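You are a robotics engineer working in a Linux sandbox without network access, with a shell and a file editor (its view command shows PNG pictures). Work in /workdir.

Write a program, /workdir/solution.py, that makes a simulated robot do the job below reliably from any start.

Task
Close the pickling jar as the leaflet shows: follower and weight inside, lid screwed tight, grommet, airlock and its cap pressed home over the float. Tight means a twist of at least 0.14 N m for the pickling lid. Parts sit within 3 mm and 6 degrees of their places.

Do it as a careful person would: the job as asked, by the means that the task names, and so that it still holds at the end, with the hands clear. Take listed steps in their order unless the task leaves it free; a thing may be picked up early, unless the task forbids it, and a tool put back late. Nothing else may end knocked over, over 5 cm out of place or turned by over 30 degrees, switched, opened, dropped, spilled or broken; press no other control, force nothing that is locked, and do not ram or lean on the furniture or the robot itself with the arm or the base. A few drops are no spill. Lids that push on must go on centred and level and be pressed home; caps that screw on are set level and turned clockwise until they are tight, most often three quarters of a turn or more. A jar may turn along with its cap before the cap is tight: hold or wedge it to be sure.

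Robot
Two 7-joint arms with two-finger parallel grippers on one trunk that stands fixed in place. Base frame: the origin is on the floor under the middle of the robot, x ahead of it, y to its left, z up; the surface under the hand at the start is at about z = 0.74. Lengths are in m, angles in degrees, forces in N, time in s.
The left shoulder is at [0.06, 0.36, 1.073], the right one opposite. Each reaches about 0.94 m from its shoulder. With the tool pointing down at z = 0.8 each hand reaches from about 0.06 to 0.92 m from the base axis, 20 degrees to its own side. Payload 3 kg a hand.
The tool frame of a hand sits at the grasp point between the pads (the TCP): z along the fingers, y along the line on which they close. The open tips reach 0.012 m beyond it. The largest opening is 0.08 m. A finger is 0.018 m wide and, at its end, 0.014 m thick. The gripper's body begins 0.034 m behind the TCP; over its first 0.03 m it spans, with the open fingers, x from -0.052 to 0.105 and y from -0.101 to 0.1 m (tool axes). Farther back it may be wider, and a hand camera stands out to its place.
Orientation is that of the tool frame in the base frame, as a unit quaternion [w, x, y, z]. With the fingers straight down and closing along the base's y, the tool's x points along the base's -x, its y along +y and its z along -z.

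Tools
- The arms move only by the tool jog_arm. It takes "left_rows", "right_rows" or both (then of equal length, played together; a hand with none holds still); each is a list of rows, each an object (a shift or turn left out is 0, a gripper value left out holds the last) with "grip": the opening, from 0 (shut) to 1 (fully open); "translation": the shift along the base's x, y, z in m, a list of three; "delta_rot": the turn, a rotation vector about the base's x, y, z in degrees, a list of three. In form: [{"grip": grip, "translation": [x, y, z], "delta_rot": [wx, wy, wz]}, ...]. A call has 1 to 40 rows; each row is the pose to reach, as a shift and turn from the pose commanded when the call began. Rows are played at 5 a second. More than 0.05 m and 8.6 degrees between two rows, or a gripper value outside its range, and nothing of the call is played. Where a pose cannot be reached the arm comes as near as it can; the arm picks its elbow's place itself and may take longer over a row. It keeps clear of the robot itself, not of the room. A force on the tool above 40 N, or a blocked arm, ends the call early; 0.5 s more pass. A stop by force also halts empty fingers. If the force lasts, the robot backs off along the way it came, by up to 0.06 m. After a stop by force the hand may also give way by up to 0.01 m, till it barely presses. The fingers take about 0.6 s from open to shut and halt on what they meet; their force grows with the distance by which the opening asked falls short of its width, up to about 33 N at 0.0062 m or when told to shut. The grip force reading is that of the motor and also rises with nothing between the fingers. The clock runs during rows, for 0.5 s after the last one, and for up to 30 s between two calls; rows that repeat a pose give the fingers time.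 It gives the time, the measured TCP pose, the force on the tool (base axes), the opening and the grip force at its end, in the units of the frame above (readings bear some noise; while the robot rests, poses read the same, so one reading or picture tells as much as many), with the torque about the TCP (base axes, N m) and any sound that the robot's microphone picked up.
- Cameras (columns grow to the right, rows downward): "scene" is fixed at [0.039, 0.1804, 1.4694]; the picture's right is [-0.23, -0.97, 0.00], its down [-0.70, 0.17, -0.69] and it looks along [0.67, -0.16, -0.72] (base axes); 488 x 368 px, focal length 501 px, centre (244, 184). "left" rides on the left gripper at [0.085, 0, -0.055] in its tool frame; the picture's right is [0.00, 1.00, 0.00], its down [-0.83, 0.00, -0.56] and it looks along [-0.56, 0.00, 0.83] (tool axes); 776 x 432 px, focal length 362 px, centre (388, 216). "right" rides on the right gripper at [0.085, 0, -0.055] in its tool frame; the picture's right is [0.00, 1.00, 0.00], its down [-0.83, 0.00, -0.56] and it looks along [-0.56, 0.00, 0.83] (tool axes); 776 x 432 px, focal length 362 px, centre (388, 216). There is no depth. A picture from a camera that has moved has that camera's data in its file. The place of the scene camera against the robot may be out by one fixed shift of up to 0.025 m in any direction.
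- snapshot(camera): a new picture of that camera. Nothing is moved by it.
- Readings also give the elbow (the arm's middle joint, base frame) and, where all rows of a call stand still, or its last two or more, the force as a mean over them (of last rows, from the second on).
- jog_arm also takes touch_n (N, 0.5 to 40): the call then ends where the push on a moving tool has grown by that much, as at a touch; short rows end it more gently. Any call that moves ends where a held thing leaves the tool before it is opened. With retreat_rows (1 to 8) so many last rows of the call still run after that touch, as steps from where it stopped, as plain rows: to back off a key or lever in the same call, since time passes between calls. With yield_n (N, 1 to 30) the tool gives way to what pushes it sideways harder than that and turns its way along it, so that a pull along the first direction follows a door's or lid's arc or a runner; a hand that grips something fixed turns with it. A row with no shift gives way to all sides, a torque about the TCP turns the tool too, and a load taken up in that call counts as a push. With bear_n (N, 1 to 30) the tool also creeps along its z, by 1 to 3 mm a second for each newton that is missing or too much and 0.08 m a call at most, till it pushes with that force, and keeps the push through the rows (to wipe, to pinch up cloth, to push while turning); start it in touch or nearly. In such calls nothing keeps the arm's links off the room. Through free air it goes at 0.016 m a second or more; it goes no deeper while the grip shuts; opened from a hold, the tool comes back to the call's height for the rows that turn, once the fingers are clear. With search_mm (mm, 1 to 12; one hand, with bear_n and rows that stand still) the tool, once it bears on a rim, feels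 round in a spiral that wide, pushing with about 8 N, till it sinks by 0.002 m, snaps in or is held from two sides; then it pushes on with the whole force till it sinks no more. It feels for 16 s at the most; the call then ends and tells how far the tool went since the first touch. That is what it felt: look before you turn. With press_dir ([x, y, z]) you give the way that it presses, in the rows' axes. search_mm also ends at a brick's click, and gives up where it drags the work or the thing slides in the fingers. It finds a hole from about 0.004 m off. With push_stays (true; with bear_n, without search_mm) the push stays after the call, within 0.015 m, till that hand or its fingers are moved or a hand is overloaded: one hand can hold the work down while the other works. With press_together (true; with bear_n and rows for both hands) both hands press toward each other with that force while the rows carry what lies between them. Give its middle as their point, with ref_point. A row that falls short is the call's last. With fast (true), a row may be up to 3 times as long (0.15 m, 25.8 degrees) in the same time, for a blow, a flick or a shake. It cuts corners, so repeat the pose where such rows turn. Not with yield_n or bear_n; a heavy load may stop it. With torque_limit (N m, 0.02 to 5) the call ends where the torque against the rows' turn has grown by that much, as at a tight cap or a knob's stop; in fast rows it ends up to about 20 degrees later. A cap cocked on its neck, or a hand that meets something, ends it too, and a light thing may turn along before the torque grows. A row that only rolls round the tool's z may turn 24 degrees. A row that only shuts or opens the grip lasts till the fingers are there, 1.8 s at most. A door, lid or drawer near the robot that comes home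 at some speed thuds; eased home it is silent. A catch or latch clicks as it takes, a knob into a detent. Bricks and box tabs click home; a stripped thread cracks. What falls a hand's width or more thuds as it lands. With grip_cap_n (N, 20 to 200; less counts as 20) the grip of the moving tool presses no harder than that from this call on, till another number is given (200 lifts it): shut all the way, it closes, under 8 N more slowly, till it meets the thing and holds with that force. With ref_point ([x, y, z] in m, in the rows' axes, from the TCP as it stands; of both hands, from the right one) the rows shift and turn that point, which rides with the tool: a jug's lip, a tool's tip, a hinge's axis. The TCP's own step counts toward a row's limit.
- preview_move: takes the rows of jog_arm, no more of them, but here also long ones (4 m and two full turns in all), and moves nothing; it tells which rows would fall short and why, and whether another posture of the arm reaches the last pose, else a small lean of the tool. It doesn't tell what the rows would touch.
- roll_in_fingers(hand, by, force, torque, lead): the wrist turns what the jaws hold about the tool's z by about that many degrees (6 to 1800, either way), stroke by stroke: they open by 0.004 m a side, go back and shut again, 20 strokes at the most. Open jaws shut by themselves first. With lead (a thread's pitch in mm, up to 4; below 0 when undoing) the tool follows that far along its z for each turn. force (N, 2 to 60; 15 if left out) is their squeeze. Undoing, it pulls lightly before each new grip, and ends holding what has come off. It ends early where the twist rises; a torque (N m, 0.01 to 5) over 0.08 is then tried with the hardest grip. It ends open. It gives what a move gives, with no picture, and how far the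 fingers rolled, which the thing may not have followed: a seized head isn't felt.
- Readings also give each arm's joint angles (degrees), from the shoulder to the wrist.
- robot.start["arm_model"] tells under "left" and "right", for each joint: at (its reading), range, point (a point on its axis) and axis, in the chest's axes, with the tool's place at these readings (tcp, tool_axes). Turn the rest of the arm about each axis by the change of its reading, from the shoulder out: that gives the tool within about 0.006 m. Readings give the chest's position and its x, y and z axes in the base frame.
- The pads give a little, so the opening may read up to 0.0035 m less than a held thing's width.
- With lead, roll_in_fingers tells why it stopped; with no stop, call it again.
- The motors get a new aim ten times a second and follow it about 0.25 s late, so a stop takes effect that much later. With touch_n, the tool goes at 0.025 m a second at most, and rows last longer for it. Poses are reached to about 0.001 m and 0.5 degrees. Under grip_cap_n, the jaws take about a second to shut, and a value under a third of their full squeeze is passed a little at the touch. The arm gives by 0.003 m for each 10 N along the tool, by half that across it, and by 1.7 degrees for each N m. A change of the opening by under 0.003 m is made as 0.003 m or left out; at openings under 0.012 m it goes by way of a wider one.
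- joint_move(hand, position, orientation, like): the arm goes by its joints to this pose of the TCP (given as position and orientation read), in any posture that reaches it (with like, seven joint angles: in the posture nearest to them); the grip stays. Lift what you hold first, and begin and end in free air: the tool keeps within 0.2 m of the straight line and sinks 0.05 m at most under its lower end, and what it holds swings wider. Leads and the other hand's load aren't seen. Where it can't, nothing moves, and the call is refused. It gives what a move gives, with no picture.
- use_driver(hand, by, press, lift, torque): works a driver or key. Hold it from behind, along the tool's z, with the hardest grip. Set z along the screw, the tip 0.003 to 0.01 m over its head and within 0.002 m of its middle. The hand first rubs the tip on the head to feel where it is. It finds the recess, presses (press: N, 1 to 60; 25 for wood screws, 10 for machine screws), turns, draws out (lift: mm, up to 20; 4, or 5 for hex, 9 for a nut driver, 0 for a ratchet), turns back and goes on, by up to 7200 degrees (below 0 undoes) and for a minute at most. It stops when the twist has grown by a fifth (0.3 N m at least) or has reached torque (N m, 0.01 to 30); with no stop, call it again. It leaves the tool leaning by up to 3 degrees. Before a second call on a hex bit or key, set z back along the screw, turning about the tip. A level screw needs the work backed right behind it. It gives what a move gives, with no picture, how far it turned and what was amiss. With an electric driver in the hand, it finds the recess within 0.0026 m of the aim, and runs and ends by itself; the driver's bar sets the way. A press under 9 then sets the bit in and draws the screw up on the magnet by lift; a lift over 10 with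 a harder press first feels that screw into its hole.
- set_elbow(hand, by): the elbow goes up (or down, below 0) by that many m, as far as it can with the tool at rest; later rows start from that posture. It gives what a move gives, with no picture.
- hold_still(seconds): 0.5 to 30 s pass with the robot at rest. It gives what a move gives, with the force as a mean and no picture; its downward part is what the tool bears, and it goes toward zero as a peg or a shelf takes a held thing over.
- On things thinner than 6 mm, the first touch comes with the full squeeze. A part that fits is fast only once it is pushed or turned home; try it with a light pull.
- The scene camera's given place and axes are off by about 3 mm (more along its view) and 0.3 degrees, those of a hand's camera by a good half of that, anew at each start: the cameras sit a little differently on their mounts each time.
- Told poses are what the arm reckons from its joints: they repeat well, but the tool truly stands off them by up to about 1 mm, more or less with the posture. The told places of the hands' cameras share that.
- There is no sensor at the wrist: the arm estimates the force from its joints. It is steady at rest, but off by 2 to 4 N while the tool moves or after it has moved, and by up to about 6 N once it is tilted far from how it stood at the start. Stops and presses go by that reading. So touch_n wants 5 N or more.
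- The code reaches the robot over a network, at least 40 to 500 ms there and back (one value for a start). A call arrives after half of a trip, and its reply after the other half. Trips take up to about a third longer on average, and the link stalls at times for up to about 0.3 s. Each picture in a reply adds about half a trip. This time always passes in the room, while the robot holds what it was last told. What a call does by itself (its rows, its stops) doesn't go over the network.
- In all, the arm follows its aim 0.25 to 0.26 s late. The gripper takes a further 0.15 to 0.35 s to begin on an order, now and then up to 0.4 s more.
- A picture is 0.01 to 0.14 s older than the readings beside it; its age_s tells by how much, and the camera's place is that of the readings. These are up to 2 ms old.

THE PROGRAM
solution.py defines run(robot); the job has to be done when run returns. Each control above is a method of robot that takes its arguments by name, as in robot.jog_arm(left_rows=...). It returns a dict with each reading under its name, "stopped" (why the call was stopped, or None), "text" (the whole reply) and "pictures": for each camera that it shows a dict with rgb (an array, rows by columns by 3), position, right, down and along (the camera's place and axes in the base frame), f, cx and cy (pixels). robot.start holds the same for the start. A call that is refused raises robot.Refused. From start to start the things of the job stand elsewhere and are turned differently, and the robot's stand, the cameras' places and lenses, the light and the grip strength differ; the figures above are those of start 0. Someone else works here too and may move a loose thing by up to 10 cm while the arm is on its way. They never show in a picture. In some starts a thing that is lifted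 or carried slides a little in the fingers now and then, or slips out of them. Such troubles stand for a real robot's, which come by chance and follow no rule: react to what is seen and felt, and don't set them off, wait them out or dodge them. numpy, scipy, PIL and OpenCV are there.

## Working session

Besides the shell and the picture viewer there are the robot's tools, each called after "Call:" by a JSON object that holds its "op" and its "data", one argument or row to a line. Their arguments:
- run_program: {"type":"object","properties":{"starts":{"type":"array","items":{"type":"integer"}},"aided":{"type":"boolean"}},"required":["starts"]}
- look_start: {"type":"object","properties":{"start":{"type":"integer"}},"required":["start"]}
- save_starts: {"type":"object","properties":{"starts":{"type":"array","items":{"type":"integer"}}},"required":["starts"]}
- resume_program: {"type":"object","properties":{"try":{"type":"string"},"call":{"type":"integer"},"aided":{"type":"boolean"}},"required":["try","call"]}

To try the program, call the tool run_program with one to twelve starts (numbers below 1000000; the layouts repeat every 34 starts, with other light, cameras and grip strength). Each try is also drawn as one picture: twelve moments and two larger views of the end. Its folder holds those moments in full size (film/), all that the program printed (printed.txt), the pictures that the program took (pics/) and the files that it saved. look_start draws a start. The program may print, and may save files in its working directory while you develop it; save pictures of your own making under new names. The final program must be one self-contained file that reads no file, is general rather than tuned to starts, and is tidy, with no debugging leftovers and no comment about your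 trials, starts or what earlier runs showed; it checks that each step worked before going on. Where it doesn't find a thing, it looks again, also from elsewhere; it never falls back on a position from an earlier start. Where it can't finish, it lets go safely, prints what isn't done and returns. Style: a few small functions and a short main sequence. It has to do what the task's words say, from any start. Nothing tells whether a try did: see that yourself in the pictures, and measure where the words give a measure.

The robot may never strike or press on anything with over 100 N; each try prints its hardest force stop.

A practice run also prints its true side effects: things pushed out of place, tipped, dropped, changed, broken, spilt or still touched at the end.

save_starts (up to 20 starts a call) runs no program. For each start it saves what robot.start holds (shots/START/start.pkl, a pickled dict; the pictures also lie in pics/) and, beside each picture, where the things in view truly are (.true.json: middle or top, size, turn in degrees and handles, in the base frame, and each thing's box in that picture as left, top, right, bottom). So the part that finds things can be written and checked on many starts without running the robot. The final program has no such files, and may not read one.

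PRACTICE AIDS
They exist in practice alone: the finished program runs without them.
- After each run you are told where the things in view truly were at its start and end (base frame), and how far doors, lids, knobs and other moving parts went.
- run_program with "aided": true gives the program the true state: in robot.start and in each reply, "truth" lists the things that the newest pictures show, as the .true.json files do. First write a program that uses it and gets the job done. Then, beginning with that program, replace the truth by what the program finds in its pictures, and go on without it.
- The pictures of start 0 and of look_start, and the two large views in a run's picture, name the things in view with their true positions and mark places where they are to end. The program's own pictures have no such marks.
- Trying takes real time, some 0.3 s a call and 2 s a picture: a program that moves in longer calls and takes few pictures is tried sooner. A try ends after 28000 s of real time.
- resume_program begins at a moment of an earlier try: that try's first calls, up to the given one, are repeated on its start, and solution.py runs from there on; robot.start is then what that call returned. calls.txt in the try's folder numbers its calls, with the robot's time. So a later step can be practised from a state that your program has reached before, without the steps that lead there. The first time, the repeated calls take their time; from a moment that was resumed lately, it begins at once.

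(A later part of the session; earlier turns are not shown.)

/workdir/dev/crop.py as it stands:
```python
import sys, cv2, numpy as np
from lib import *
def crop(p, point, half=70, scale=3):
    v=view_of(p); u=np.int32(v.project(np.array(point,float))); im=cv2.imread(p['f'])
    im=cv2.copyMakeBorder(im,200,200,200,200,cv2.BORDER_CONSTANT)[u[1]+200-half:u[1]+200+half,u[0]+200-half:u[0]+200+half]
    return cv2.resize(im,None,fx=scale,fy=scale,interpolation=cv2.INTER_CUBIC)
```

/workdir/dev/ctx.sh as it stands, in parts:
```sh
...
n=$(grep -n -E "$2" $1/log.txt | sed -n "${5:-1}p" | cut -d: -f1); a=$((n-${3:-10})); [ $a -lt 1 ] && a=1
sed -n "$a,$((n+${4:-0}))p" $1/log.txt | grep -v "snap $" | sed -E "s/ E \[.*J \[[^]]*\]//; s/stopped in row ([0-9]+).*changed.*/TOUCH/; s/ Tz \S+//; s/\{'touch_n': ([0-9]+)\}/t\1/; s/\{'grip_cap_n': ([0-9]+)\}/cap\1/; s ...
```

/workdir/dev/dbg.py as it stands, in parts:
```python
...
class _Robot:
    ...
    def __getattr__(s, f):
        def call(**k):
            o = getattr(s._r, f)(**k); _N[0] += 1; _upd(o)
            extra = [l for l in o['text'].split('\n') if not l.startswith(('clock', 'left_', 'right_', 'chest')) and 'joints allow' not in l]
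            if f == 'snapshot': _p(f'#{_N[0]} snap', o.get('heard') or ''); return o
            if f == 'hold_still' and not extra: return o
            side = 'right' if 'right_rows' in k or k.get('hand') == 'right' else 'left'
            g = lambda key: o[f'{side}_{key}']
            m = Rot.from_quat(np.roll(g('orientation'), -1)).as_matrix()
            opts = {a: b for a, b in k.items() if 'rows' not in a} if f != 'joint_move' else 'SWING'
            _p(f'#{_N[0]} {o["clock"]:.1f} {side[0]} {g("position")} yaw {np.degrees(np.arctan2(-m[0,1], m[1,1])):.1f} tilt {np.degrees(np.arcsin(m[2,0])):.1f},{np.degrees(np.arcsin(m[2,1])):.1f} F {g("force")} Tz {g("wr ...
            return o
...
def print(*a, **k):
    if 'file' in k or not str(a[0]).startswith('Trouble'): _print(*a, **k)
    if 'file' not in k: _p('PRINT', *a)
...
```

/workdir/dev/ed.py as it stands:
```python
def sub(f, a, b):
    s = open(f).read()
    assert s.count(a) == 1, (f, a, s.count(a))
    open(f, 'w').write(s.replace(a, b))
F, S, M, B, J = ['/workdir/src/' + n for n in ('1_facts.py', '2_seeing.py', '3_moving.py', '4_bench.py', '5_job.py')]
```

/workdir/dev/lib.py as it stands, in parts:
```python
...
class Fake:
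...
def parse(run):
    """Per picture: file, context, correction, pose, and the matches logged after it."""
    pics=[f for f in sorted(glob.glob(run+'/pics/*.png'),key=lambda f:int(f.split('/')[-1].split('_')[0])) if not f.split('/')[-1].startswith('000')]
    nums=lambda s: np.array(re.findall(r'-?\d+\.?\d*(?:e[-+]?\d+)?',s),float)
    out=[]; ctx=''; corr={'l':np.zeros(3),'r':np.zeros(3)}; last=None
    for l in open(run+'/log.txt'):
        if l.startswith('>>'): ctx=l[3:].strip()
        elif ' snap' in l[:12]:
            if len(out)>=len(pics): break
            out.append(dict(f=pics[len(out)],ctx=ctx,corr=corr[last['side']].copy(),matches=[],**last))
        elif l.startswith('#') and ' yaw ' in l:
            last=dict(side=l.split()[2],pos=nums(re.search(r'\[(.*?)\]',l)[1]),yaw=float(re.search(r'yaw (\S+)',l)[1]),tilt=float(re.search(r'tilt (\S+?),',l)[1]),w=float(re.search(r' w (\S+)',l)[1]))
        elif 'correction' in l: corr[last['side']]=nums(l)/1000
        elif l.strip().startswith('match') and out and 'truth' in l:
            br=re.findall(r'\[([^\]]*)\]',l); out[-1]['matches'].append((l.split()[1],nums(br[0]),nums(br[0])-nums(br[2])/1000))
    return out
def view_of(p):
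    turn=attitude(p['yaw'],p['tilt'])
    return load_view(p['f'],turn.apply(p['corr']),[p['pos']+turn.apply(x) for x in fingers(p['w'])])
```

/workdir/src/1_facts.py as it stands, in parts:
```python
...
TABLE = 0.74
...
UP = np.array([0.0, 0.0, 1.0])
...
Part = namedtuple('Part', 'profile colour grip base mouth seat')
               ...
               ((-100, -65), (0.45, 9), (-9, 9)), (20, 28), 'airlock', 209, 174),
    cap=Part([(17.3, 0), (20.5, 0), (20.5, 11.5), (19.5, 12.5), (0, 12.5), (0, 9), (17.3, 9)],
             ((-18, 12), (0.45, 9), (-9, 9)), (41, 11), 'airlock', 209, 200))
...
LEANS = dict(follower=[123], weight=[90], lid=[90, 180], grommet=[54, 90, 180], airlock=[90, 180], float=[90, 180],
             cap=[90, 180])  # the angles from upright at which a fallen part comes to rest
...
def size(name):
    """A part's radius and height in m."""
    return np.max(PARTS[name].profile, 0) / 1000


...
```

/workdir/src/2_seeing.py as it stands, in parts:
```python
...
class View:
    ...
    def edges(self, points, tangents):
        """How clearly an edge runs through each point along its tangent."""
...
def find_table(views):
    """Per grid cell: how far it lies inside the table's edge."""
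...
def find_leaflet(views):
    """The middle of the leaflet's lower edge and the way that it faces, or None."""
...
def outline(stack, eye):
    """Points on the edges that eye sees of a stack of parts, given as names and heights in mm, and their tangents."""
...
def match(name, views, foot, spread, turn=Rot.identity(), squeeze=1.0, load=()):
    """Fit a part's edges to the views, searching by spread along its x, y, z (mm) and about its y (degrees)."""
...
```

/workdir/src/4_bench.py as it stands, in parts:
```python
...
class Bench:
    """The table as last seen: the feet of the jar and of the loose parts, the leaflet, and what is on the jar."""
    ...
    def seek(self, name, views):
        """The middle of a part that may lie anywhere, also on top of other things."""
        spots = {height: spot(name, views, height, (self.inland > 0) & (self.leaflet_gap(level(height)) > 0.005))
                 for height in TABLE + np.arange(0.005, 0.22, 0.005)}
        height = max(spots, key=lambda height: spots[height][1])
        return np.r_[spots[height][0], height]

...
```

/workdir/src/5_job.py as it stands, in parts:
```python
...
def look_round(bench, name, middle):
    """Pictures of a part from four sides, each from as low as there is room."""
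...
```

```bash
cd /workdir && f() { sed -n "$2p" $1/log.txt | grep -v "snap $" | grep -v "match jar" | sed -E "s/ E \[[^]]*\]//; s/stopped in row ([0-9]+).*changed.*/TOUCH/; s/ Tz \S+//; s/\{'touch_n': ([0-9]+)\}/t\1/; s/\{'grip_cap_n': ([0-9]+)\}/cap\1/; s/ +/ /g" | cut -c1-250; }; grep -n "====" runs/041_start7/log.txt runs/041_start17/log.txt | cut -c1-70; n=$(grep -n "CASE float" runs/041_start7/log.txt | cut -d: -f1); f runs/041_start7 "$n,$((n+22))"; n=$(grep -n "FAILED airlock" runs/041_start7/log.txt | cut -d: -f1); f runs/041_start7 "$((n-7)),$n"; for k in cap lid; do n=$(grep -n "FAILED $k" runs/041_start17/log.txt | cut -d: -f1); f runs/041_start17 "$((n-7)),$n"; done
```

```text
runs/041_start7/log.txt:91:==== CASE cap 2
runs/041_start7/log.txt:197:==== RESULT cap {'name': 'airlock cap', 'c
runs/041_start7/log.txt:198:==== CASE float 1
runs/041_start7/log.txt:215:==== FAILED float the float slipped out of
runs/041_start7/log.txt:243:==== CASE grommet 2
runs/041_start7/log.txt:276:==== FAILED grommet the fingers did not ge
runs/041_start7/log.txt:303:==== CASE lid 2
runs/041_start7/log.txt:339:==== FAILED lid the fingers missed the lid
runs/041_start7/log.txt:366:==== CASE follower 1
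runs/041_start7/log.txt:425:==== FAILED follower no hand can get at th
runs/041_start7/log.txt:450:==== CASE airlock 1
runs/041_start7/log.txt:465:==== FAILED airlock the airlock slipped ou
runs/041_start17/log.txt:93:==== CASE cap 2
runs/041_start17/log.txt:137:==== FAILED cap the cap slipped out of th
runs/041_start17/log.txt:165:==== CASE float 1
runs/041_start17/log.txt:325:==== RESULT float {'name': 'airlock float
runs/041_start17/log.txt:326:==== CASE grommet 2
runs/041_start17/log.txt:599:==== RESULT grommet {'name': 'rubber grom
runs/041_start17/log.txt:600:==== CASE lid 2
runs/041_start17/log.txt:640:==== FAILED lid the lid slipped out of th
runs/041_start17/log.txt:667:==== CASE follower 1
runs/041_start17/log.txt:756:==== FAILED follower the follower is not 
runs/041_start17/log.txt:788:==== CASE airlock 1
runs/041_start17/log.txt:1000:==== FAILED airlock the fingers did not 
==== CASE float 1
>> take float gap 29 right yaw 138 tilt -25
#137 322.1 l [0.3153, 0.1333, 1.0311] yaw 57.2 tilt -0.2,-0.1 F [-1.3, -0.5, -2.1] w 0.057 g 0.0 J [17, -38, 25, 158, 17, 59, 85] 
#138 323.3 l [0.2711, 0.1728, 1.0971] yaw 57.3 tilt -0.1,0.2 F [-1.9, -0.8, -2.7] w 0.057 g 0.0 J [19, -55, 19, 158, 16, 76, 83] 
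#139 326.5 l [0.2497, 0.4199, 1.303] yaw -0.1 tilt 0.1,-0.1 F [-2.2, -0.7, -2.3] w 0.057 g 0.0 J [-17, -58, 0, 130, 0, 109, -17] SWING
#140 329.6 r [0.4723, -0.0269, 1.1116] yaw 137.9 tilt -25.1,0.0 F [2.9, -0.8, 0.5] w 0.0801 g 0.0 J [42, -1, -12, 114, 25, 76, -115] SWING
#141 331.2 r [0.5763, -0.0665, 1.0313] yaw 137.9 tilt -25.2,0.1 F [0.9, 0.6, 0.7] w 0.0364 g 0.1 J [41, 17, -20, 102, 29, 76, -128] 
#142 340.1 r [0.5759, -0.0653, 0.8238] yaw 137.9 tilt -24.7,-0.0 F [2.8, 0.9, 1.0] w 0.0364 g 0.0 J [38, 35, -15, 107, 38, 56, -140] t15
 match float x1 s12 [ 0.5728 -0.0633 0.74 ] d [-2.1 1.1 0. ] lean 0.0 clar 1.64 col 0.81 | truth err [-1.2 0.7 0. ] tilt 0
#145 343.6 r [0.5739, -0.0639, 0.786] yaw 137.9 tilt -24.7,-0.0 F [1.2, 0.5, 0.8] w 0.0364 g 0.1 J [38, 39, -14, 106, 41, 53, -142] t7
#146 344.6 r [0.5739, -0.0637, 0.7798] yaw 138.0 tilt -25.2,-0.2 F [1.4, 0.8, 0.0] w 0.0364 g 0.0 J [37, 40, -14, 106, 42, 53, -143] t7
#147 345.4 r [0.5742, -0.0655, 0.7767] yaw 137.6 tilt -25.0,0.1 F [1.5, -1.1, -0.3] w 0.0364 g 0.0 J [37, 41, -14, 106, 42, 53, -142] t7
#148 346.2 r [0.5734, -0.0635, 0.7739] yaw 137.6 tilt -25.0,0.1 F [1.7, -0.8, 0.2] w 0.0364 g 0.1 J [37, 41, -13, 106, 42, 53, -142] t7
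#149 348.2 r [0.5734, -0.0636, 0.7739] yaw 138.1 tilt -25.0,0.2 F [2.3, -0.1, 0.6] w 0.019 g 20.1 J [37, 41, -13, 106, 41, 53, -143] cap20
#150 349.2 r [0.5737, -0.0636, 0.7895] yaw 138.1 tilt -25.0,0.2 F [1.0, 0.8, -0.1] w 0.019 g 20.3 J [38, 39, -14, 106, 40, 54, -142] 
#151 351.3 r [0.5732, -0.0639, 0.9654] yaw 137.8 tilt -25.0,-0.4 F [2.1, 1.3, 0.8] w 0.0083 g 0.2 J [40, 21, -18, 107, 31, 68, -131] heard: thud stopped in row 7 (right hand): the held thing left the tool; the commanded pose is now the measured one
==== FAILED float the float slipped out of the fingers {'name': 'airlock float', 'centre': [0.694, -0.133, 0.755], 'size': [0.02, 0.02, 0.03], 'yaw': 59.0, 'tilt': 179, 'foot_top_z': [0.74, 0.77]}
>> recover
#152 352.7 r [0.5732, -0.0638, 0.9654] yaw 137.9 tilt -24.9,-0.4 F [2.4, 1.3, 1.7] w 0.0224 g 0.1 J [40, 21, -18, 107, 31, 68, -131] cap200
#153 354.3 r [0.5733, -0.0641, 1.0007] yaw 137.8 tilt -25.2,-0.1 F [2.7, 0.4, 0.3] w 0.0224 g 0.1 J [39, 18, -18, 105, 30, 72, -129] 
#154 355.1 r [0.5731, -0.0642, 1.0291] yaw 137.8 tilt -25.2,-0.1 F [1.8, -0.2, -0.8] w 0.0224 g 0.0 J [39, 16, -18, 103, 28, 75, -127] 
#155 356.3 r [0.5212, -0.0934, 1.0942] yaw 137.8 tilt -24.8,0.3 F [2.9, -0.5, 0.9] w 0.0224 g 0.0 J [40, 3, -18, 112, 23, 78, -123] 
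#331 721.7 r [0.5082, 0.0237, 0.8159] yaw 139.6 tilt -24.9,0.3 F [0.6, 0.8, -1.5] w 0.05 g 0.0 J [45, 34, -10, 111, 40, 50, -133] t7
#332 722.7 r [0.5083, 0.0243, 0.8107] yaw 139.5 tilt -25.0,-0.4 F [1.2, 0.4, -1.1] w 0.05 g 0.0 J [45, 34, -10, 111, 41, 49, -134] t7
#333 723.5 r [0.5081, 0.0246, 0.8067] yaw 139.6 tilt -24.9,0.3 F [1.7, -0.5, -0.1] w 0.05 g 0.1 J [45, 35, -10, 110, 41, 50, -134] t7
#334 724.3 r [0.5084, 0.0234, 0.8034] yaw 139.5 tilt -25.3,0.1 F [2.1, 0.6, -0.3] w 0.05 g 0.0 J [44, 35, -9, 110, 41, 49, -135] t7
#335 726.1 r [0.5086, 0.0233, 0.8035] yaw 139.5 tilt -25.4,0.0 F [1.7, 0.1, -0.4] w 0.0333 g 20.6 J [44, 35, -9, 110, 41, 49, -135] cap20
#336 727.1 r [0.5086, 0.0229, 0.8186] yaw 139.5 tilt -25.4,0.0 F [2.0, -1.2, -0.7] w 0.0333 g 21.3 J [44, 33, -10, 111, 40, 50, -134] 
#337 728.7 r [0.5085, 0.023, 0.9397] yaw 139.5 tilt -25.1,-0.1 F [2.8, 1.3, -0.1] w 0.0179 g 0.1 J [46, 20, -13, 112, 34, 60, -126] stopped in row 5 (right hand): the held thing left the tool; the commanded pose is now the measured one
==== FAILED airlock the airlock slipped out of the fingers {'name': 'airlock', 'centre': [0.509, 0.024, 0.777], 'size': [0.034, 0.034, 0.066], 'yaw': -170.0, 'tilt': 0, 'foot_top_z': [0.744, 0.81]}
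#82 170.6 r [0.4285, 0.1089, 0.7661] yaw 141.8 tilt -24.9,-0.0 F [1.5, 1.3, 0.4] w 0.0575 g 0.1 J [38, 40, 11, 112, 32, 36, -123] t7
#83 172.6 r [0.4284, 0.1088, 0.7657] yaw 141.7 tilt -25.0,0.6 F [1.2, 1.3, 0.2] w 0.04 g 17.8 J [38, 40, 10, 111, 31, 37, -122] cap20
#84 175.0 r [0.4282, 0.1086, 1.0304] yaw 141.7 tilt -24.8,-0.3 F [0.4, 1.1, -1.4] w 0.04 g 18.1 J [36, 12, 10, 110, 26, 63, -109] 
#85 176.1 r [0.3909, 0.0608, 1.0949] yaw 141.5 tilt -25.0,0.1 F [1.2, 2.3, 0.2] w 0.04 g 18.4 J [34, -1, 10, 118, 27, 70, -108] 
#86 178.8 r [0.5256, -0.0267, 1.167] yaw 141.8 tilt 49.9,-0.0 F [-1.9, 0.9, -1.1] w 0.04 g 17.4 J [33, -1, 17, 113, -52, 74, -74] SWING
#87 180.9 r [0.4288, 0.1192, 1.0294] yaw 141.8 tilt 50.2,-0.1 F [-0.1, 0.5, -0.5] w 0.04 g 17.6 J [45, 21, 24, 103, -56, 84, -52] 
#88 185.7 r [0.4295, 0.1184, 0.9212] yaw 141.7 tilt 50.2,0.1 F [-0.5, 2.4, 1.4] w 0.028 g 0.5 J [46, 31, 22, 105, -61, 78, -43] t15 heard: thud stopped in row 6 (right hand): the held thing left the tool; the commanded pose is now the measured one
==== FAILED cap the cap slipped out of the fingers {'name': 'airlock cap', 'centre': [0.434, 0.112, 0.747], 'size': [0.041, 0.041, 0.012], 'yaw': 65.0, 'tilt': 179, 'foot_top_z': [0.74, 0.753]}
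#497 1257.7 l [0.7462, 0.0887, 0.8264] yaw -110.3 tilt -25.1,0.0 F [1.6, -0.9, 2.7] w 0.0777 g 0.1 J [25, 54, -12, 74, 40, 61, -115] t15
#498 1259.8 l [0.7466, 0.0881, 0.7895] yaw -110.8 tilt -25.1,-0.0 F [0.7, -0.5, 1.8] w 0.0777 g 0.0 J [24, 58, -10, 72, 40, 59, -117] t7
#499 1260.9 l [0.7458, 0.0888, 0.7826] yaw -110.8 tilt -25.1,-0.0 F [1.1, -0.4, 2.9] w 0.0777 g 0.0 J [24, 59, -10, 72, 41, 59, -117] t7
#500 1261.7 l [0.747, 0.0884, 0.7799] yaw -110.3 tilt -24.6,0.3 F [0.5, -0.9, 2.0] w 0.0777 g 0.0 J [24, 59, -10, 71, 41, 58, -116] t7
#501 1262.5 l [0.7464, 0.0877, 0.7764] yaw -110.8 tilt -25.1,-0.0 F [0.4, -0.7, 1.9] w 0.0777 g 0.1 J [24, 60, -10, 71, 41, 59, -117] t7
#502 1264.4 l [0.7465, 0.0879, 0.7766] yaw -110.8 tilt -25.1,-0.0 F [0.7, -0.7, 1.7] w 0.0607 g 31.7 J [24, 60, -10, 71, 41, 59, -117] cap200
#503 1266.2 l [0.7463, 0.0874, 0.9134] yaw -110.6 tilt -24.9,-0.1 F [-0.1, -0.1, 1.9] w 0.0 g 23.7 J [25, 46, -13, 74, 38, 68, -112] stopped in row 5 (left hand): the held thing left the tool; the commanded pose is now the measured one
==== FAILED lid the lid slipped out of the fingers {'name': 'pickling lid', 'centre': [0.746, 0.087, 0.771], 'size': [0.062, 0.062, 0.022], 'yaw': 160.0, 'tilt': 90, 'foot_top_z': [0.731, 0.81]}
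```

```bash
cd /workdir && python3 - <<'P'
import glob,re,collections
n=collections.Counter(); s=collections.Counter()
for f in sorted(glob.glob('runs/0[34]*/log.txt')):
    if int(f[5:8])<37: continue
    cur=None
    for l in open(f):
        m=re.match(r'>> take (\w+) gap \S+ \w+ yaw \S+ tilt (\S+)',l)
        if m: cur=(m[1],int(m[2])); n[cur[1]]+=1
        if 'left the tool' in l or 'heard: thud' in l:
            print(f[5:-8],cur,re.search(r'\[(.*?)\]',l)[1],re.search(r'tilt (\S+?),',l)[1],'thud' in l); s[cur[1]]+=1
print(sorted((k,s[k],n[k]) for k in n))
P
```

```text
037_start0 ('cap', 0) 0.5806, 0.0686, 0.8951 -0.2 False
037_start20 ('weight', 38) 0.7714, 0.092, 0.9615 35.9 True
037_start8 ('jar', -12) 0.826, -0.1024, 0.8939 -12.5 False
037_start8 ('weight', 0) 0.772, -0.0889, 1.0294 -0.1 True
038_start0 ('lid', 0) 0.5708, -0.0253, 1.0108 -0.3 True
038_start13 ('grommet', 0) 0.675, -0.1552, 1.0306 0.0 True
039_start16 ('lid', 0) 0.583, 0.0815, 1.0296 -0.3 True
039_start16 ('grommet', 0) 0.6297, -0.1286, 0.7595 0.0 False
039_start24 ('lid', 0) 0.4378, 0.0051, 0.9392 -0.0 True
039_start24 ('lid', 0) 0.3867, 0.0371, 0.8886 0.1 False
039_start28 ('follower', 30) 0.7814, -0.049, 0.9719 28.3 True
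039_start7 ('follower', 0) 0.4553, -0.1094, 0.8966 0.1 False
040_start23 ('weight', 0) 0.447, 0.1288, 0.8771 -0.4 False
040_start23 ('weight', 0) 0.4456, 0.1312, 0.8695 0.2 False
040_start33 ('grommet', 12) 0.7803, -0.1108, 0.7997 12.0 True
040_start33 ('grommet', 0) 0.7348, 0.0245, 0.9153 4.4 False
041_start17 ('cap', -25) 0.4295, 0.1184, 0.9212 50.2 True
041_start17 ('lid', -25) 0.7463, 0.0874, 0.9134 -24.9 False
041_start7 ('float', -25) 0.5732, -0.0639, 0.9654 -25.0 True
041_start7 ('airlock', -25) 0.5085, 0.023, 0.9397 -25.1 False
[(-25, 4, 12), (-20, 0, 14), (-12, 1, 21), (0, 12, 273), (12, 1, 4), (20, 0, 7), (25, 0, 3), (30, 1, 6), (38, 1, 8)]
```

```bash
cd /workdir/dev && cat > fall.py <<'P'
from crop import *
def cases(run):
    """(name, survey pictures, close pictures) for each look_round."""
    ps=parse('/workdir/runs/'+run); out=[]; i=0
    while i<len(ps):
        if ps[i]['ctx'].startswith('look_round'):
            j=i
            while j<len(ps) and ps[j]['ctx']==ps[i]['ctx'] and ps[j]['pos'][2]<1.11 and j<i+4: j+=1
            if j==i: i+=1; continue
            k=i
            while ps[k-1]['pos'][2]>1.11 and k>i-7: k-=1
            out.append((ps[i]['ctx'].split()[1],ps[k:i],ps[i:j])); i=j
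        else: i+=1
    return out
if __name__=='__main__':
    rows=[]
    for run in sys.argv[1:]:
        for name,sv,cl in cases(run):
            print(run,name,len(sv),len(cl),cl[0]['f'][-14:],np.round([p['pos'][2] for p in cl],3))
            c=np.r_[cl[0]['pos'][:2],0.755]
            ims=[crop(p,c,90,1) for p in cl]; ims+= [ims[0]*0]*(4-len(ims)); rows.append(np.hstack(ims))
    if len(rows)%2: rows.append(rows[0]*0)
    cv2.imwrite('/workdir/v/a.png',np.vstack([np.hstack(rows[i:i+2]) for i in range(0,len(rows),2)]))
P
python3 fall.py 041_start7 041_start17
```

```text
041_start7 cap 4 4 s/142_left.png [0.815 0.815 0.815 0.814]
041_start17 float 4 4 s/182_left.png [0.836 0.837 0.836 0.836]
041_start17 float 4 4 s/257_left.png [0.842 0.842 0.841 0.842]
041_start17 grommet 4 4 /358_right.png [0.814 0.815 0.815 0.815]
041_start17 grommet 4 4 /429_right.png [0.819 0.819 0.82  0.82 ]
041_start17 grommet 4 4 s/498_left.png [0.82  0.819 0.82  0.819]
041_start17 airlock 7 4 s/718_left.png [0.878 0.878 0.877 0.878]
```

View /workdir/v/a.png

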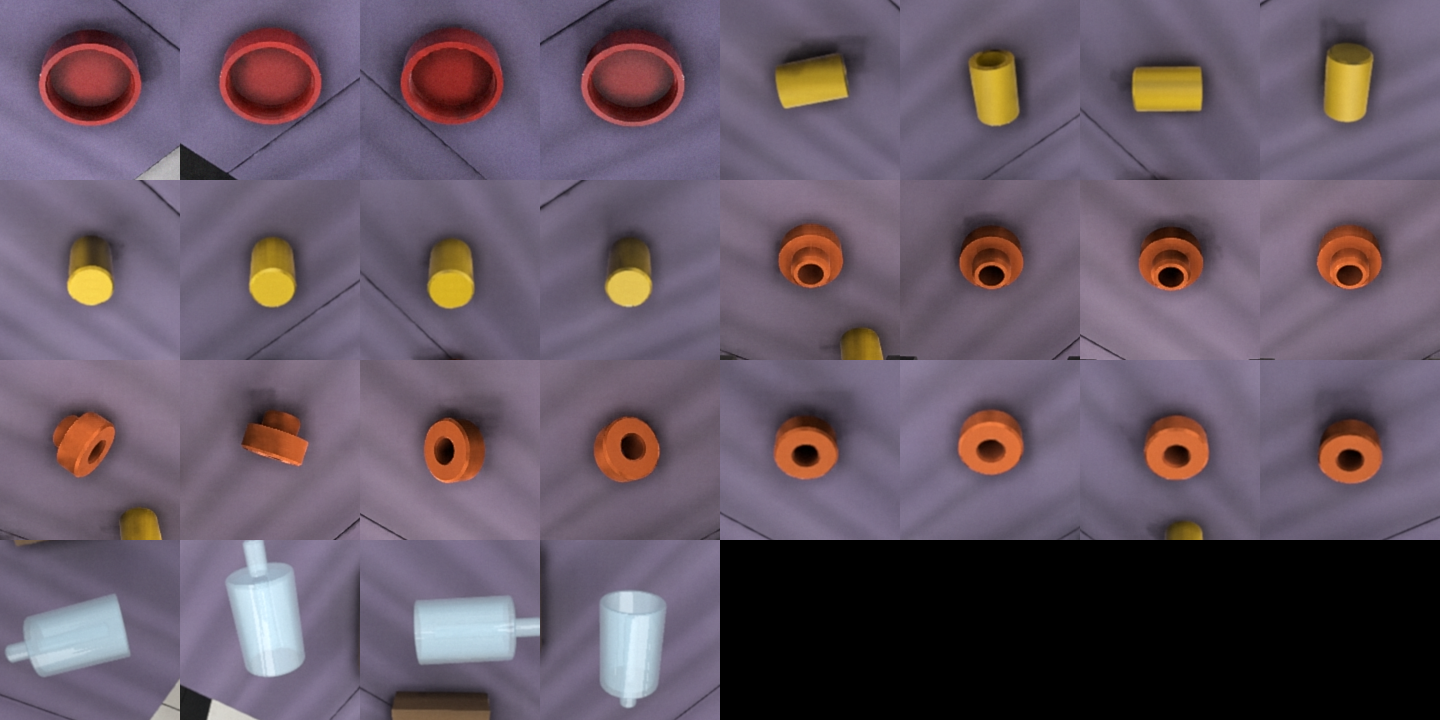

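```bash
cd /workdir/dev && ls ../runs/041_start17/pics/*.png | wc -l; grep -c " snap" ../runs/041_start17/log.txt; ls ../runs/041_start17/pics/*.png | tail -8;  python3 - <<'P'
from fall import *
def ring(views,c,z,rs):
    a=np.linspace(0,2*np.pi,90,endpoint=False)
    return [np.mean([v.edges((c+np.c_[r*np.cos(a),r*np.sin(a),0*a+z])[None],np.c_[-np.sin(a),np.cos(a),0*a][None]).mean() for v in views]) for r in rs]
name,sv,cl=cases('041_start7')[0]; views=[view_of(p) for p in cl]
t=Rot.from_euler('y',180,degrees=True)
m=match('cap',views,np.array([0.314,0.133,0.7525]),(4,4,3,0),t); print(m)
rs=np.arange(14,22,0.25)/1000
for z in (0,-0.003,-0.006,-0.008,-0.009,-0.0105):
    e=ring(views,m.foot,z,rs); print(z,' '.join('%.1f'%x for x in e))
print(rs*1000)
P
```

```text
115
112
../runs/041_start17/pics/786_right.png
../runs/041_start17/pics/793_right.png
../runs/041_start17/pics/801_right.png
../runs/041_start17/pics/808_right.png
../runs/041_start17/pics/825_left.png
../runs/041_start17/pics/829_left.png
../runs/041_start17/pics/832_left.png
../runs/041_start17/pics/835_left.png
Match(foot=array([0.31547154, 0.13315203, 0.752236  ]), turn=Rotation.from_matrix(array([[-1.0000000e+00,  0.0000000e+00,  1.2246468e-16],
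                            [ 0.0000000e+00,  1.0000000e+00,  0.0000000e+00],
                            [-1.2246468e-16,  0.0000000e+00, -1.0000000e+00]])), clarity=np.float64(1.270739256634996), colour=np.float32(0.907163))
0 0.4 0.4 0.4 0.4 0.4 0.4 0.5 0.5 0.5 0.5 0.6 0.6 0.8 1.0 1.1 1.3 1.4 1.3 1.2 0.9 0.6 0.5 0.7 1.1 1.4 1.7 1.8 1.8 1.8 1.6 1.3 1.0
-0.003 0.3 0.3 0.3 0.3 0.3 0.4 0.5 0.7 0.8 0.9 0.9 0.9 0.9 0.8 0.7 0.6 0.6 0.7 0.8 0.9 1.0 1.1 1.1 1.1 1.0 1.0 0.9 0.9 0.9 0.8 0.8 0.8
-0.006 0.5 0.6 0.6 0.7 0.7 0.7 0.6 0.5 0.5 0.6 0.6 0.7 0.7 0.8 0.8 0.8 0.7 0.7 0.7 0.6 0.6 0.6 0.6 0.5 0.5 0.5 0.5 0.6 0.6 0.6 0.6 0.7
-0.008 0.7 0.6 0.6 0.5 0.5 0.5 0.5 0.6 0.7 0.8 0.8 0.8 0.8 0.7 0.6 0.5 0.4 0.4 0.4 0.4 0.4 0.4 0.4 0.4 0.4 0.5 0.5 0.6 0.6 0.7 0.7 0.7
-0.009 0.6 0.5 0.5 0.6 0.6 0.6 0.6 0.6 0.6 0.6 0.7 0.7 0.7 0.7 0.6 0.5 0.5 0.4 0.4 0.4 0.3 0.3 0.4 0.4 0.4 0.5 0.5 0.6 0.7 0.7 0.7 0.7
-0.0105 0.6 0.6 0.6 0.7 0.7 0.7 0.6 0.6 0.6 0.5 0.5 0.4 0.4 0.4 0.5 0.5 0.5 0.5 0.5 0.4 0.4 0.4 0.4 0.4 0.5 0.6 0.7 0.7 0.7 0.7 0.6 0.5
[14.   14.25 14.5  14.75 15.   15.25 15.5  15.75 16.   16.25 16.5  16.75
 17.   17.25 17.5  17.75 18.   18.25 18.5  18.75 19.   19.25 19.5  19.75
 20.   20.25 20.5  20.75 21.   21.25 21.5  21.75]
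```

```bash
cd /workdir/dev && python3 - <<'P'
from fall import *
ps=parse('/workdir/runs/041_start17')
print(len(ps))
print([(p['f'].split('/')[-1][:3],p['ctx'][:14],round(p['pos'][2],2)) for p in ps[-42:]])
P
ls ../runs/041_start17/pics/*.png | sed 's/.*\///' | tr '\n' ' '; grep " snap" ../runs/041_start17/log.txt | tr -d '\n' | sed 's/ snap //g'
```

```text
112
[('573', 'recover', np.float64(1.17)), ('576', 'recover', np.float64(1.17)), ('581', 'take follower ', np.float64(0.82)), ('598', 'take follower ', np.float64(0.82)), ('606', 'recover', np.float64(1.2)), ('609', 'recover', np.float64(1.2)), ('612', 'recover', np.float64(1.17)), ('615', 'recover', np.float64(1.17)), ('622', 'look_round fol', np.float64(1.3)), ('629', 'look_round fol', np.float64(1.3)), ('636', 'look_round fol', np.float64(1.3)), ('643', 'look_round fol', np.float64(1.3)), ('653', 'recover', np.float64(1.2)), ('656', 'recover', np.float64(1.2)), ('659', 'recover', np.float64(1.17)), ('662', 'recover', np.float64(1.17)), ('667', 'take airlock g', np.float64(0.85)), ('687', 'take airlock g', np.float64(0.8)), ('695', 'recover', np.float64(1.2)), ('698', 'recover', np.float64(1.2)), ('701', 'recover', np.float64(1.17)), ('704', 'recover', np.float64(1.17)), ('707', 'recover', np.float64(1.15)), ('710', 'recover', np.float64(1.12)), ('713', 'recover', np.float64(1.15)), ('718', 'look_round air', np.float64(0.88)), ('725', 'look_round air', np.float64(0.88)), ('733', 'look_round air', np.float64(0.88)), ('740', 'look_round air', np.float64(0.88)), ('758', 'set_down', np.float64(0.83)), ('771', 'feel_in', np.float64(1.2)), ('774', 'feel_in', np.float64(1.2)), ('777', 'feel_in', np.float64(1.17)), ('780', 'feel_in', np.float64(1.17)), ('786', 'look_round air', np.float64(1.3)), ('793', 'look_round air',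 np.float64(1.3)), ('801', 'look_round air', np.float64(1.3)), ('808', 'look_round air', np.float64(1.3)), ('825', 'recover', np.float64(1.2)), ('829', 'recover', np.float64(1.2)), ('832', 'recover', np.float64(1.17)), ('835', 'recover', np.float64(1.17))]
000_left.png 000_right.png 000_scene.png 011_left.png 014_left.png 018_left.png 021_left.png 027_left.png 031_left.png 034_left.png 038_left.png 049_right.png 053_right.png 056_right.png 060_right.png 070_right.png 094_right.png 122_left.png 125_left.png 128_left.png 132_left.png 138_left.png 158_left.png 167_left.png 170_left.png 173_left.png 176_left.png 182_left.png 190_left.png 198_left.png 206_left.png 227_right.png 241_left.png 245_left.png 248_left.png 251_left.png 257_left.png 264_left.png 272_left.png 279_left.png 288_right.png 308_right.png 333_right.png 342_left.png 345_left.png 348_left.png 351_left.png 358_right.png 365_right.png 373_right.png 380_right.png 400_left.png 413_left.png 416_left.png 419_left.png 422_left.png 429_right.png 436_right.png 443_right.png 451_right.png 470_left.png 484_left.png 487_left.png 490_left.png 493_left.png 498_left.png 505_left.png 513_left.png 520_left.png 528_left.png 547_left.png 567_left.png 570_left.png 573_left.png 576_left.png 581_left.png 598_left.png 606_left.png 609_left.png 612_left.png 615_left.png 622_right.png 629_right.png 636_right.png 643_right.png 653_left.png 656_left.png 659_left.png 662_left.png 667_left.png 687_left.png 695_left.png 698_left.png 701_left.png 704_left.png 707_left.png 710_left.png 713_left.png 718_left.png 725_left.png 733_left.png 740_left.png 758_left.png 771_left.png 774_left.png 777_left.png 780_left.png 786_right.png 793_right.png 801_right.png 808_right.png 825_left.png 829_left.png 832_left.png 835_left.png #9#12#15#18#22#25#28#31#38#41#44#47#54#73#97#100#103#106#111#128#136#139#142#145#150#157#164#171#189#203#206#209#212#217#224#231#238#246#265#288#297#300#303#306#312#319#326#333#351#364#367#370#373#379#386#393#400#418#431#434#437#440#445#452#459#466#473#492#511#514#517#520#525#541#549#552#555#558#564#571#578#585#594#597#600#603#608#627#635#638#641#644#647#650#653#658#665#672#679#696#709#712#715#718#724#731#738#745#762#765#768#771
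```

```bash
cd /workdir && grep -n -A14 "look_round follower" runs/041_start17/log.txt | cut -c1-330 | head -16
```

```text
724:>> look_round follower
725-#559 1375.9 l [0.2498, 0.4199, 1.3027] yaw 0.2 tilt -0.1,0.1 F [0.8, 0.4, 1.0] Tz 0.18 w 0.08 g 0.0 E [-0.16, 0.29, 1.31] J [-17, -58, 0, 130, 0, 109, -17] SWING stops so far: 1
726-#560 1379.3 r [0.5564, -0.1212, 1.0931] yaw -73.2 tilt -0.1,-0.1 F [0.9, 0.8, -1.4] Tz 0.04 w 0.042 g 0.1 E [0.13, -0.32, 1.39] J [18, 0, 7, 116, 0, 65, 99] SWING stops so far: 1
727-#561 1381.7 r [0.6683, -0.069, 1.0298] yaw -73.8 tilt 0.1,0.1 F [1.4, 0.8, 0.1] Tz -0.06 w 0.028 g 0.1 E [0.25, -0.28, 1.33] J [23, 24, 3, 92, -1, 64, 100]  stops so far: 1
728-#562 1391.0 r [0.6687, -0.0686, 0.8298] yaw -73.3 tilt 0.1,-0.1 F [-0.3, 1.4, 1.6] Tz -0.03 w 0.028 g 0.1 E [0.3, -0.25, 1.26] J [24, 40, 2, 98, -2, 43, 100] {'touch_n': 15} stops so far: 1
729-#563 1392.1 l [0.2501, 0.4199, 1.3028] yaw 0.1 tilt -0.0,0.1 F [1.6, 0.1, 0.8] Tz 0.26 w 0.08 g 0.0 E [-0.16, 0.3, 1.31] J [-17, -58, 0, 130, 0, 109, -17] {'seconds': 0.5} stops so far: 1
730-#564 snap 
731-#565 1394.2 r [0.6689, -0.0684, 1.0293] yaw -73.3 tilt 0.1,-0.1 F [0.6, 0.9, -0.5] Tz 0.02 w 0.028 g 0.0 E [0.25, -0.27, 1.33] J [24, 24, 2, 91, -1, 64, 99]  stops so far: 1
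732-#566 1395.5 r [0.615, -0.0937, 1.0934] yaw -73.3 tilt 0.1,0.1 F [0.7, -0.4, 1.4] Tz -0.04 w 0.028 g 0.0 E [0.19, -0.3, 1.37] J [24, 11, 2, 101, 0, 68, 99]  stops so far: 1
733-#567 1398.6 r [0.5559, -0.1218, 1.0927] yaw 22.7 tilt 0.2,-0.2 F [0.5, -0.5, 0.8] Tz -0.16 w 0.028 g 0.1 E [0.13, -0.32, 1.39] J [20, 0, 6, 116, 0, 65, 3] SWING stops so far: 1
734-#568 1400.1 r [0.6685, -0.0688, 1.0303] yaw 22.7 tilt 0.0,0.4 F [1.1, 0.8, 0.6] Tz -0.07 w 0.028 g 0.1 E [0.25, -0.27, 1.33] J [25, 24, 1, 91, 0, 64, 3]  stops so far: 1
735-#569 1408.8 r [0.6692, -0.0681, 0.8295] yaw 22.7 tilt -0.3,-0.2 F [1.4, 0.7, 0.2] Tz 0.09 w 0.028 g 0.1 E [0.3, -0.25, 1.26] J [25, 40, 1, 98, -2, 42, 4] {'touch_n': 15} stops so far: 1
736-#570 1409.9 l [0.2498, 0.4199, 1.3028] yaw 0.1 tilt -0.0,0.1 F [0.1, -0.1, 1.3] Tz 0.15 w 0.08 g 0.0 E [-0.16, 0.3, 1.31] J [-17, -58, 0, 130, 0, 109, -17] {'seconds': 0.5} stops so far: 1
737-#571 snap 
738-#572 1412.0 r [0.6688, -0.068, 1.0295] yaw 22.7 tilt -0.3,-0.2 F [0.3, 0.8, -0.3] Tz 0.03 w 0.028 g 0.1 E [0.25, -0.27, 1.33] J [24, 24, 2, 92, -1, 64, 4]  stops so far: 1
```

```bash
cd /workdir/dev && PYTHONPATH=. python3 - <<'P'
from ed import *
sub('lib.py',"elif l.startswith('#') and ' yaw ' in l:","elif l.startswith('#') and ' yaw ' in l and \"'seconds'\" not in l:")
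sub('dbg.py',"('clock', 'left_', 'right_', 'chest')","('clock', 'left_', 'right_', 'chest', 'stops so far')")
sub(F,"cap=Part([(17.3, 0), (20.5, 0), (20.5, 11.5), (19.5, 12.5), (0, 12.5), (0, 9), (17.3, 9)],","cap=Part([(17.8, 0), (20.5, 0), (20.5, 11.5), (19.5, 12.5), (0, 12.5), (0, 9), (17.8, 9)],")
P
cat > t_fall.py <<'P'
from fall import *
def bench_for(run,sv):
    b=Bench(Fake(0)); views=[view_of(p) for p in sv]; b.inland=find_table(views); b.leaflet=find_leaflet(views); return b,views
for run in sys.argv[1:]:
    for name,sv,cl in cases(run):
        b,views=bench_for(run,sv); a=b.seek(name,views); views=[view_of(p) for p in cl]; c=b.seek(name,views)
        print(run,name,cl[0]['f'][-13:],'far',np.round(a,3),'near',np.round(c,3))
        t=time.time(); res=[]
        for lean in [0,*LEANS[name]]:
            for heading in range(0,360 if lean%180 else 1,15):
                turn=Rot.from_euler('yz',[lean,heading],degrees=True)
                m=match(name,views,c-turn.apply(UP*size(name)[1]/2),(7,7,9,0),turn)
                n=np.mean([outline([(name,0)],turn.inv().apply(v.eye-m.foot)).shape[1] for v in views])
                res.append((lean,heading,m.clarity,n,m.foot))
        res.sort(key=lambda r:-r[2]); seen=[]
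        for r in res:
            if r[0]%180==0 or (len(seen)<4 and not any(s[0]==r[0] and abs((s[1]-r[1]+180)%360-180)<40 for s in seen)):
                seen.append(r); print('     lean %d head %d clar %.2f n %d ev.3 %.0f ev.6 %.0f z %.0f'%(*r[:4],(r[2]-.3)*r[3],(r[2]-.6)*r[3],1000*(r[4][2]-TABLE)))
        print('   %.0f s'%(time.time()-t))
P
python3 t_fall.py 041_start7 041_start17; python3 fall.py 041_start17 >/dev/null
```

```text
Still running in the background as job /tmp/bash_jobs.1000/e43273f7fed5 (pid 10651).
```

```bash
cat /tmp/bash_jobs.1000/e43273f7fed5/stdout /tmp/bash_jobs.1000/e43273f7fed5/stderr; cat /tmp/bash_jobs.1000/e43273f7fed5/rc; nproc
```

```text
041_start7 cap /142_left.png far [0.315 0.133 0.75 ] near [0.315 0.133 0.75 ]
     lean 0 head 0 clar 1.42 n 206 ev.3 232 ev.6 170 z 1
     lean 180 head 0 clar 1.34 n 241 ev.3 250 ev.6 177 z 12
     lean 90 head 315 clar 0.48 n 191 ev.3 34 ev.6 -23 z 8
     lean 90 head 135 clar 0.48 n 208 ev.3 37 ev.6 -26 z 8
   25 s
041_start17 float /182_left.png far [ 0.546 -0.047  0.755] near [ 0.546 -0.05   0.755]
     lean 90 head 240 clar 1.04 n 148 ev.3 110 ev.6 65 z 11
     lean 90 head 60 clar 1.01 n 162 ev.3 115 ev.6 67 z 11
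     lean 0 head 0 clar 0.56 n 164 ev.3 42 ev.6 -7 z -9
     lean 180 head 0 clar 0.52 n 163 ev.3 36 ev.6 -13 z 20
   20 s
041_start17 float /257_left.png far [ 0.543 -0.053  0.76 ] near [ 0.543 -0.053  0.765]
     lean 0 head 0 clar 1.58 n 164 ev.3 210 ev.6 161 z 0
     lean 180 head 0 clar 1.32 n 162 ev.3 165 ev.6 116 z 30
     lean 90 head 225 clar 0.52 n 153 ev.3 33 ev.6 -13 z 19
     lean 90 head 60 clar 0.51 n 168 ev.3 35 ev.6 -16 z 19
   23 s
041_start17 grommet 358_right.png far [ 0.492 -0.017  0.745] near [ 0.492 -0.017  0.745]
     lean 180 head 0 clar 1.34 n 266 ev.3 277 ev.6 197 z 18
     lean 0 head 0 clar 1.02 n 248 ev.3 178 ev.6 103 z -7
     lean 90 head 270 clar 0.56 n 264 ev.3 69 ev.6 -10 z 5
     lean 54 head 90 clar 0.55 n 248 ev.3 63 ev.6 -12 z -2
   57 s
041_start17 grommet 429_right.png far [ 0.492 -0.017  0.75 ] near [ 0.489 -0.017  0.75 ]
     lean 54 head 15 clar 1.22 n 257 ev.3 236 ev.6 159 z 5
     lean 0 head 0 clar 0.54 n 247 ev.3 60 ev.6 -14 z 0
     lean 90 head 345 clar 0.53 n 266 ev.3 62 ev.6 -18 z 12
     lean 54 head 255 clar 0.50 n 249 ev.3 51 ev.6 -24 z 5
     lean 180 head 0 clar 0.43 n 265 ev.3 36 ev.6 -44 z 25
   57 s
041_start17 grommet /498_left.png far [ 0.489 -0.017  0.75 ] near [ 0.489 -0.017  0.755]
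     lean 0 head 0 clar 1.56 n 247 ev.3 312 ev.6 237 z 0
     lean 180 head 0 clar 0.77 n 266 ev.3 124 ev.6 44 z 25
     lean 54 head 195 clar 0.57 n 252 ev.3 69 ev.6 -7 z 5
     lean 54 head 270 clar 0.56 n 247 ev.3 65 ev.6 -9 z 5
   59 s
041_start17 follower 622_right.png far [ 0.669 -0.068  0.75 ] near [0.66  0.052 0.82 ]
     lean 123 head 180 clar 0.06 n 179 ev.3 -42 ev.6 -96 z 91
     lean 0 head 0 clar 0.05 n 232 ev.3 -59 ev.6 -129 z 58
     lean 123 head 120 clar 0.05 n 150 ev.3 -38 ev.6 -83 z 92
     lean 123 head 285 clar 0.04 n 215 ev.3 -56 ev.6 -121 z 85
   341 s
041_start17 airlock /718_left.png far [ 0.321 -0.023  0.77 ] near [ 0.318 -0.026  0.76 ]
     lean 90 head 45 clar 0.68 n 214 ev.3 82 ev.6 18 z 17
     lean 180 head 0 clar 0.30 n 234 ev.3 -0 ev.6 -70 z 51
     lean 90 head 225 clar 0.29 n 226 ev.3 -2 ev.6 -70 z 16
     lean 90 head 135 clar 0.24 n 214 ev.3 -13 ev.6 -77 z 13
     lean 0 head 0 clar 0.22 n 325 ev.3 -27 ev.6 -125 z -16
   27 s
041_start17 airlock 786_right.png far [ 0.363 -0.092  0.805] near [ 0.363 -0.092  0.8  ]
     lean 180 head 0 clar 1.18 n 235 ev.3 208 ev.6 138 z 85
     lean 0 head 0 clar 0.37 n 322 ev.3 24 ev.6 -73 z 28
     lean 90 head 225 clar 0.28 n 214 ev.3 -4 ev.6 -68 z 56
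     lean 90 head 315 clar 0.27 n 202 ev.3 -6 ev.6 -67 z 53
   32 s
0
2
```

```bash
cd /workdir/dev && python3 - <<'P'
from fall import *
def ring(v,m,z,rs):
    a=np.linspace(0,2*np.pi,60,endpoint=False)
    return [v.edges((m.foot+m.turn.apply(np.c_[r*np.cos(a),r*np.sin(a),0*a+z]))[None],m.turn.apply(np.c_[-np.sin(a),np.cos(a),0*a])[None]).mean() for r in rs]
cs=cases('041_start17')
name,sv,cl=cs[0]; views=[view_of(p) for p in cl]
t=Rot.from_euler('yz',[90,240],degrees=True)
m=match('float',views,np.array([0.5533,-0.0361,0.7506]),(2,2,3,0),t); print(m.foot,m.clarity)
rs=np.arange(4,12,0.5)/1000; print(rs*1000)
for v in views: print(' '.join('%.1f'%x for x in ring(v,m,0,rs)))
name,sv,cl=cs[5]; print(name)
cv2.imwrite('/workdir/v/a.png',np.hstack([crop(p,[0.669,-0.068,0.755],110,1.5) for p in cl]))
P
```

```text
[ 0.55341068 -0.03618131  0.75066041] 1.0409371787270147
[ 4.   4.5  5.   5.5  6.   6.5  7.   7.5  8.   8.5  9.   9.5 10.  10.5
 11.  11.5]
0.1 0.2 0.2 0.3 0.4 0.5 0.6 0.6 0.7 0.7 0.7 0.7 0.7 0.7 0.6 0.6
0.4 0.4 0.4 0.3 0.4 0.5 0.7 0.8 0.9 0.8 0.8 0.7 0.6 0.6 0.6 0.6
1.1 1.1 1.1 1.0 1.0 0.9 0.9 0.9 0.8 0.8 0.8 0.7 0.7 0.7 0.6 0.6
0.1 0.1 0.1 0.1 0.1 0.1 0.2 0.3 0.4 0.5 0.7 0.8 0.8 0.8 0.7 0.7
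follower
```

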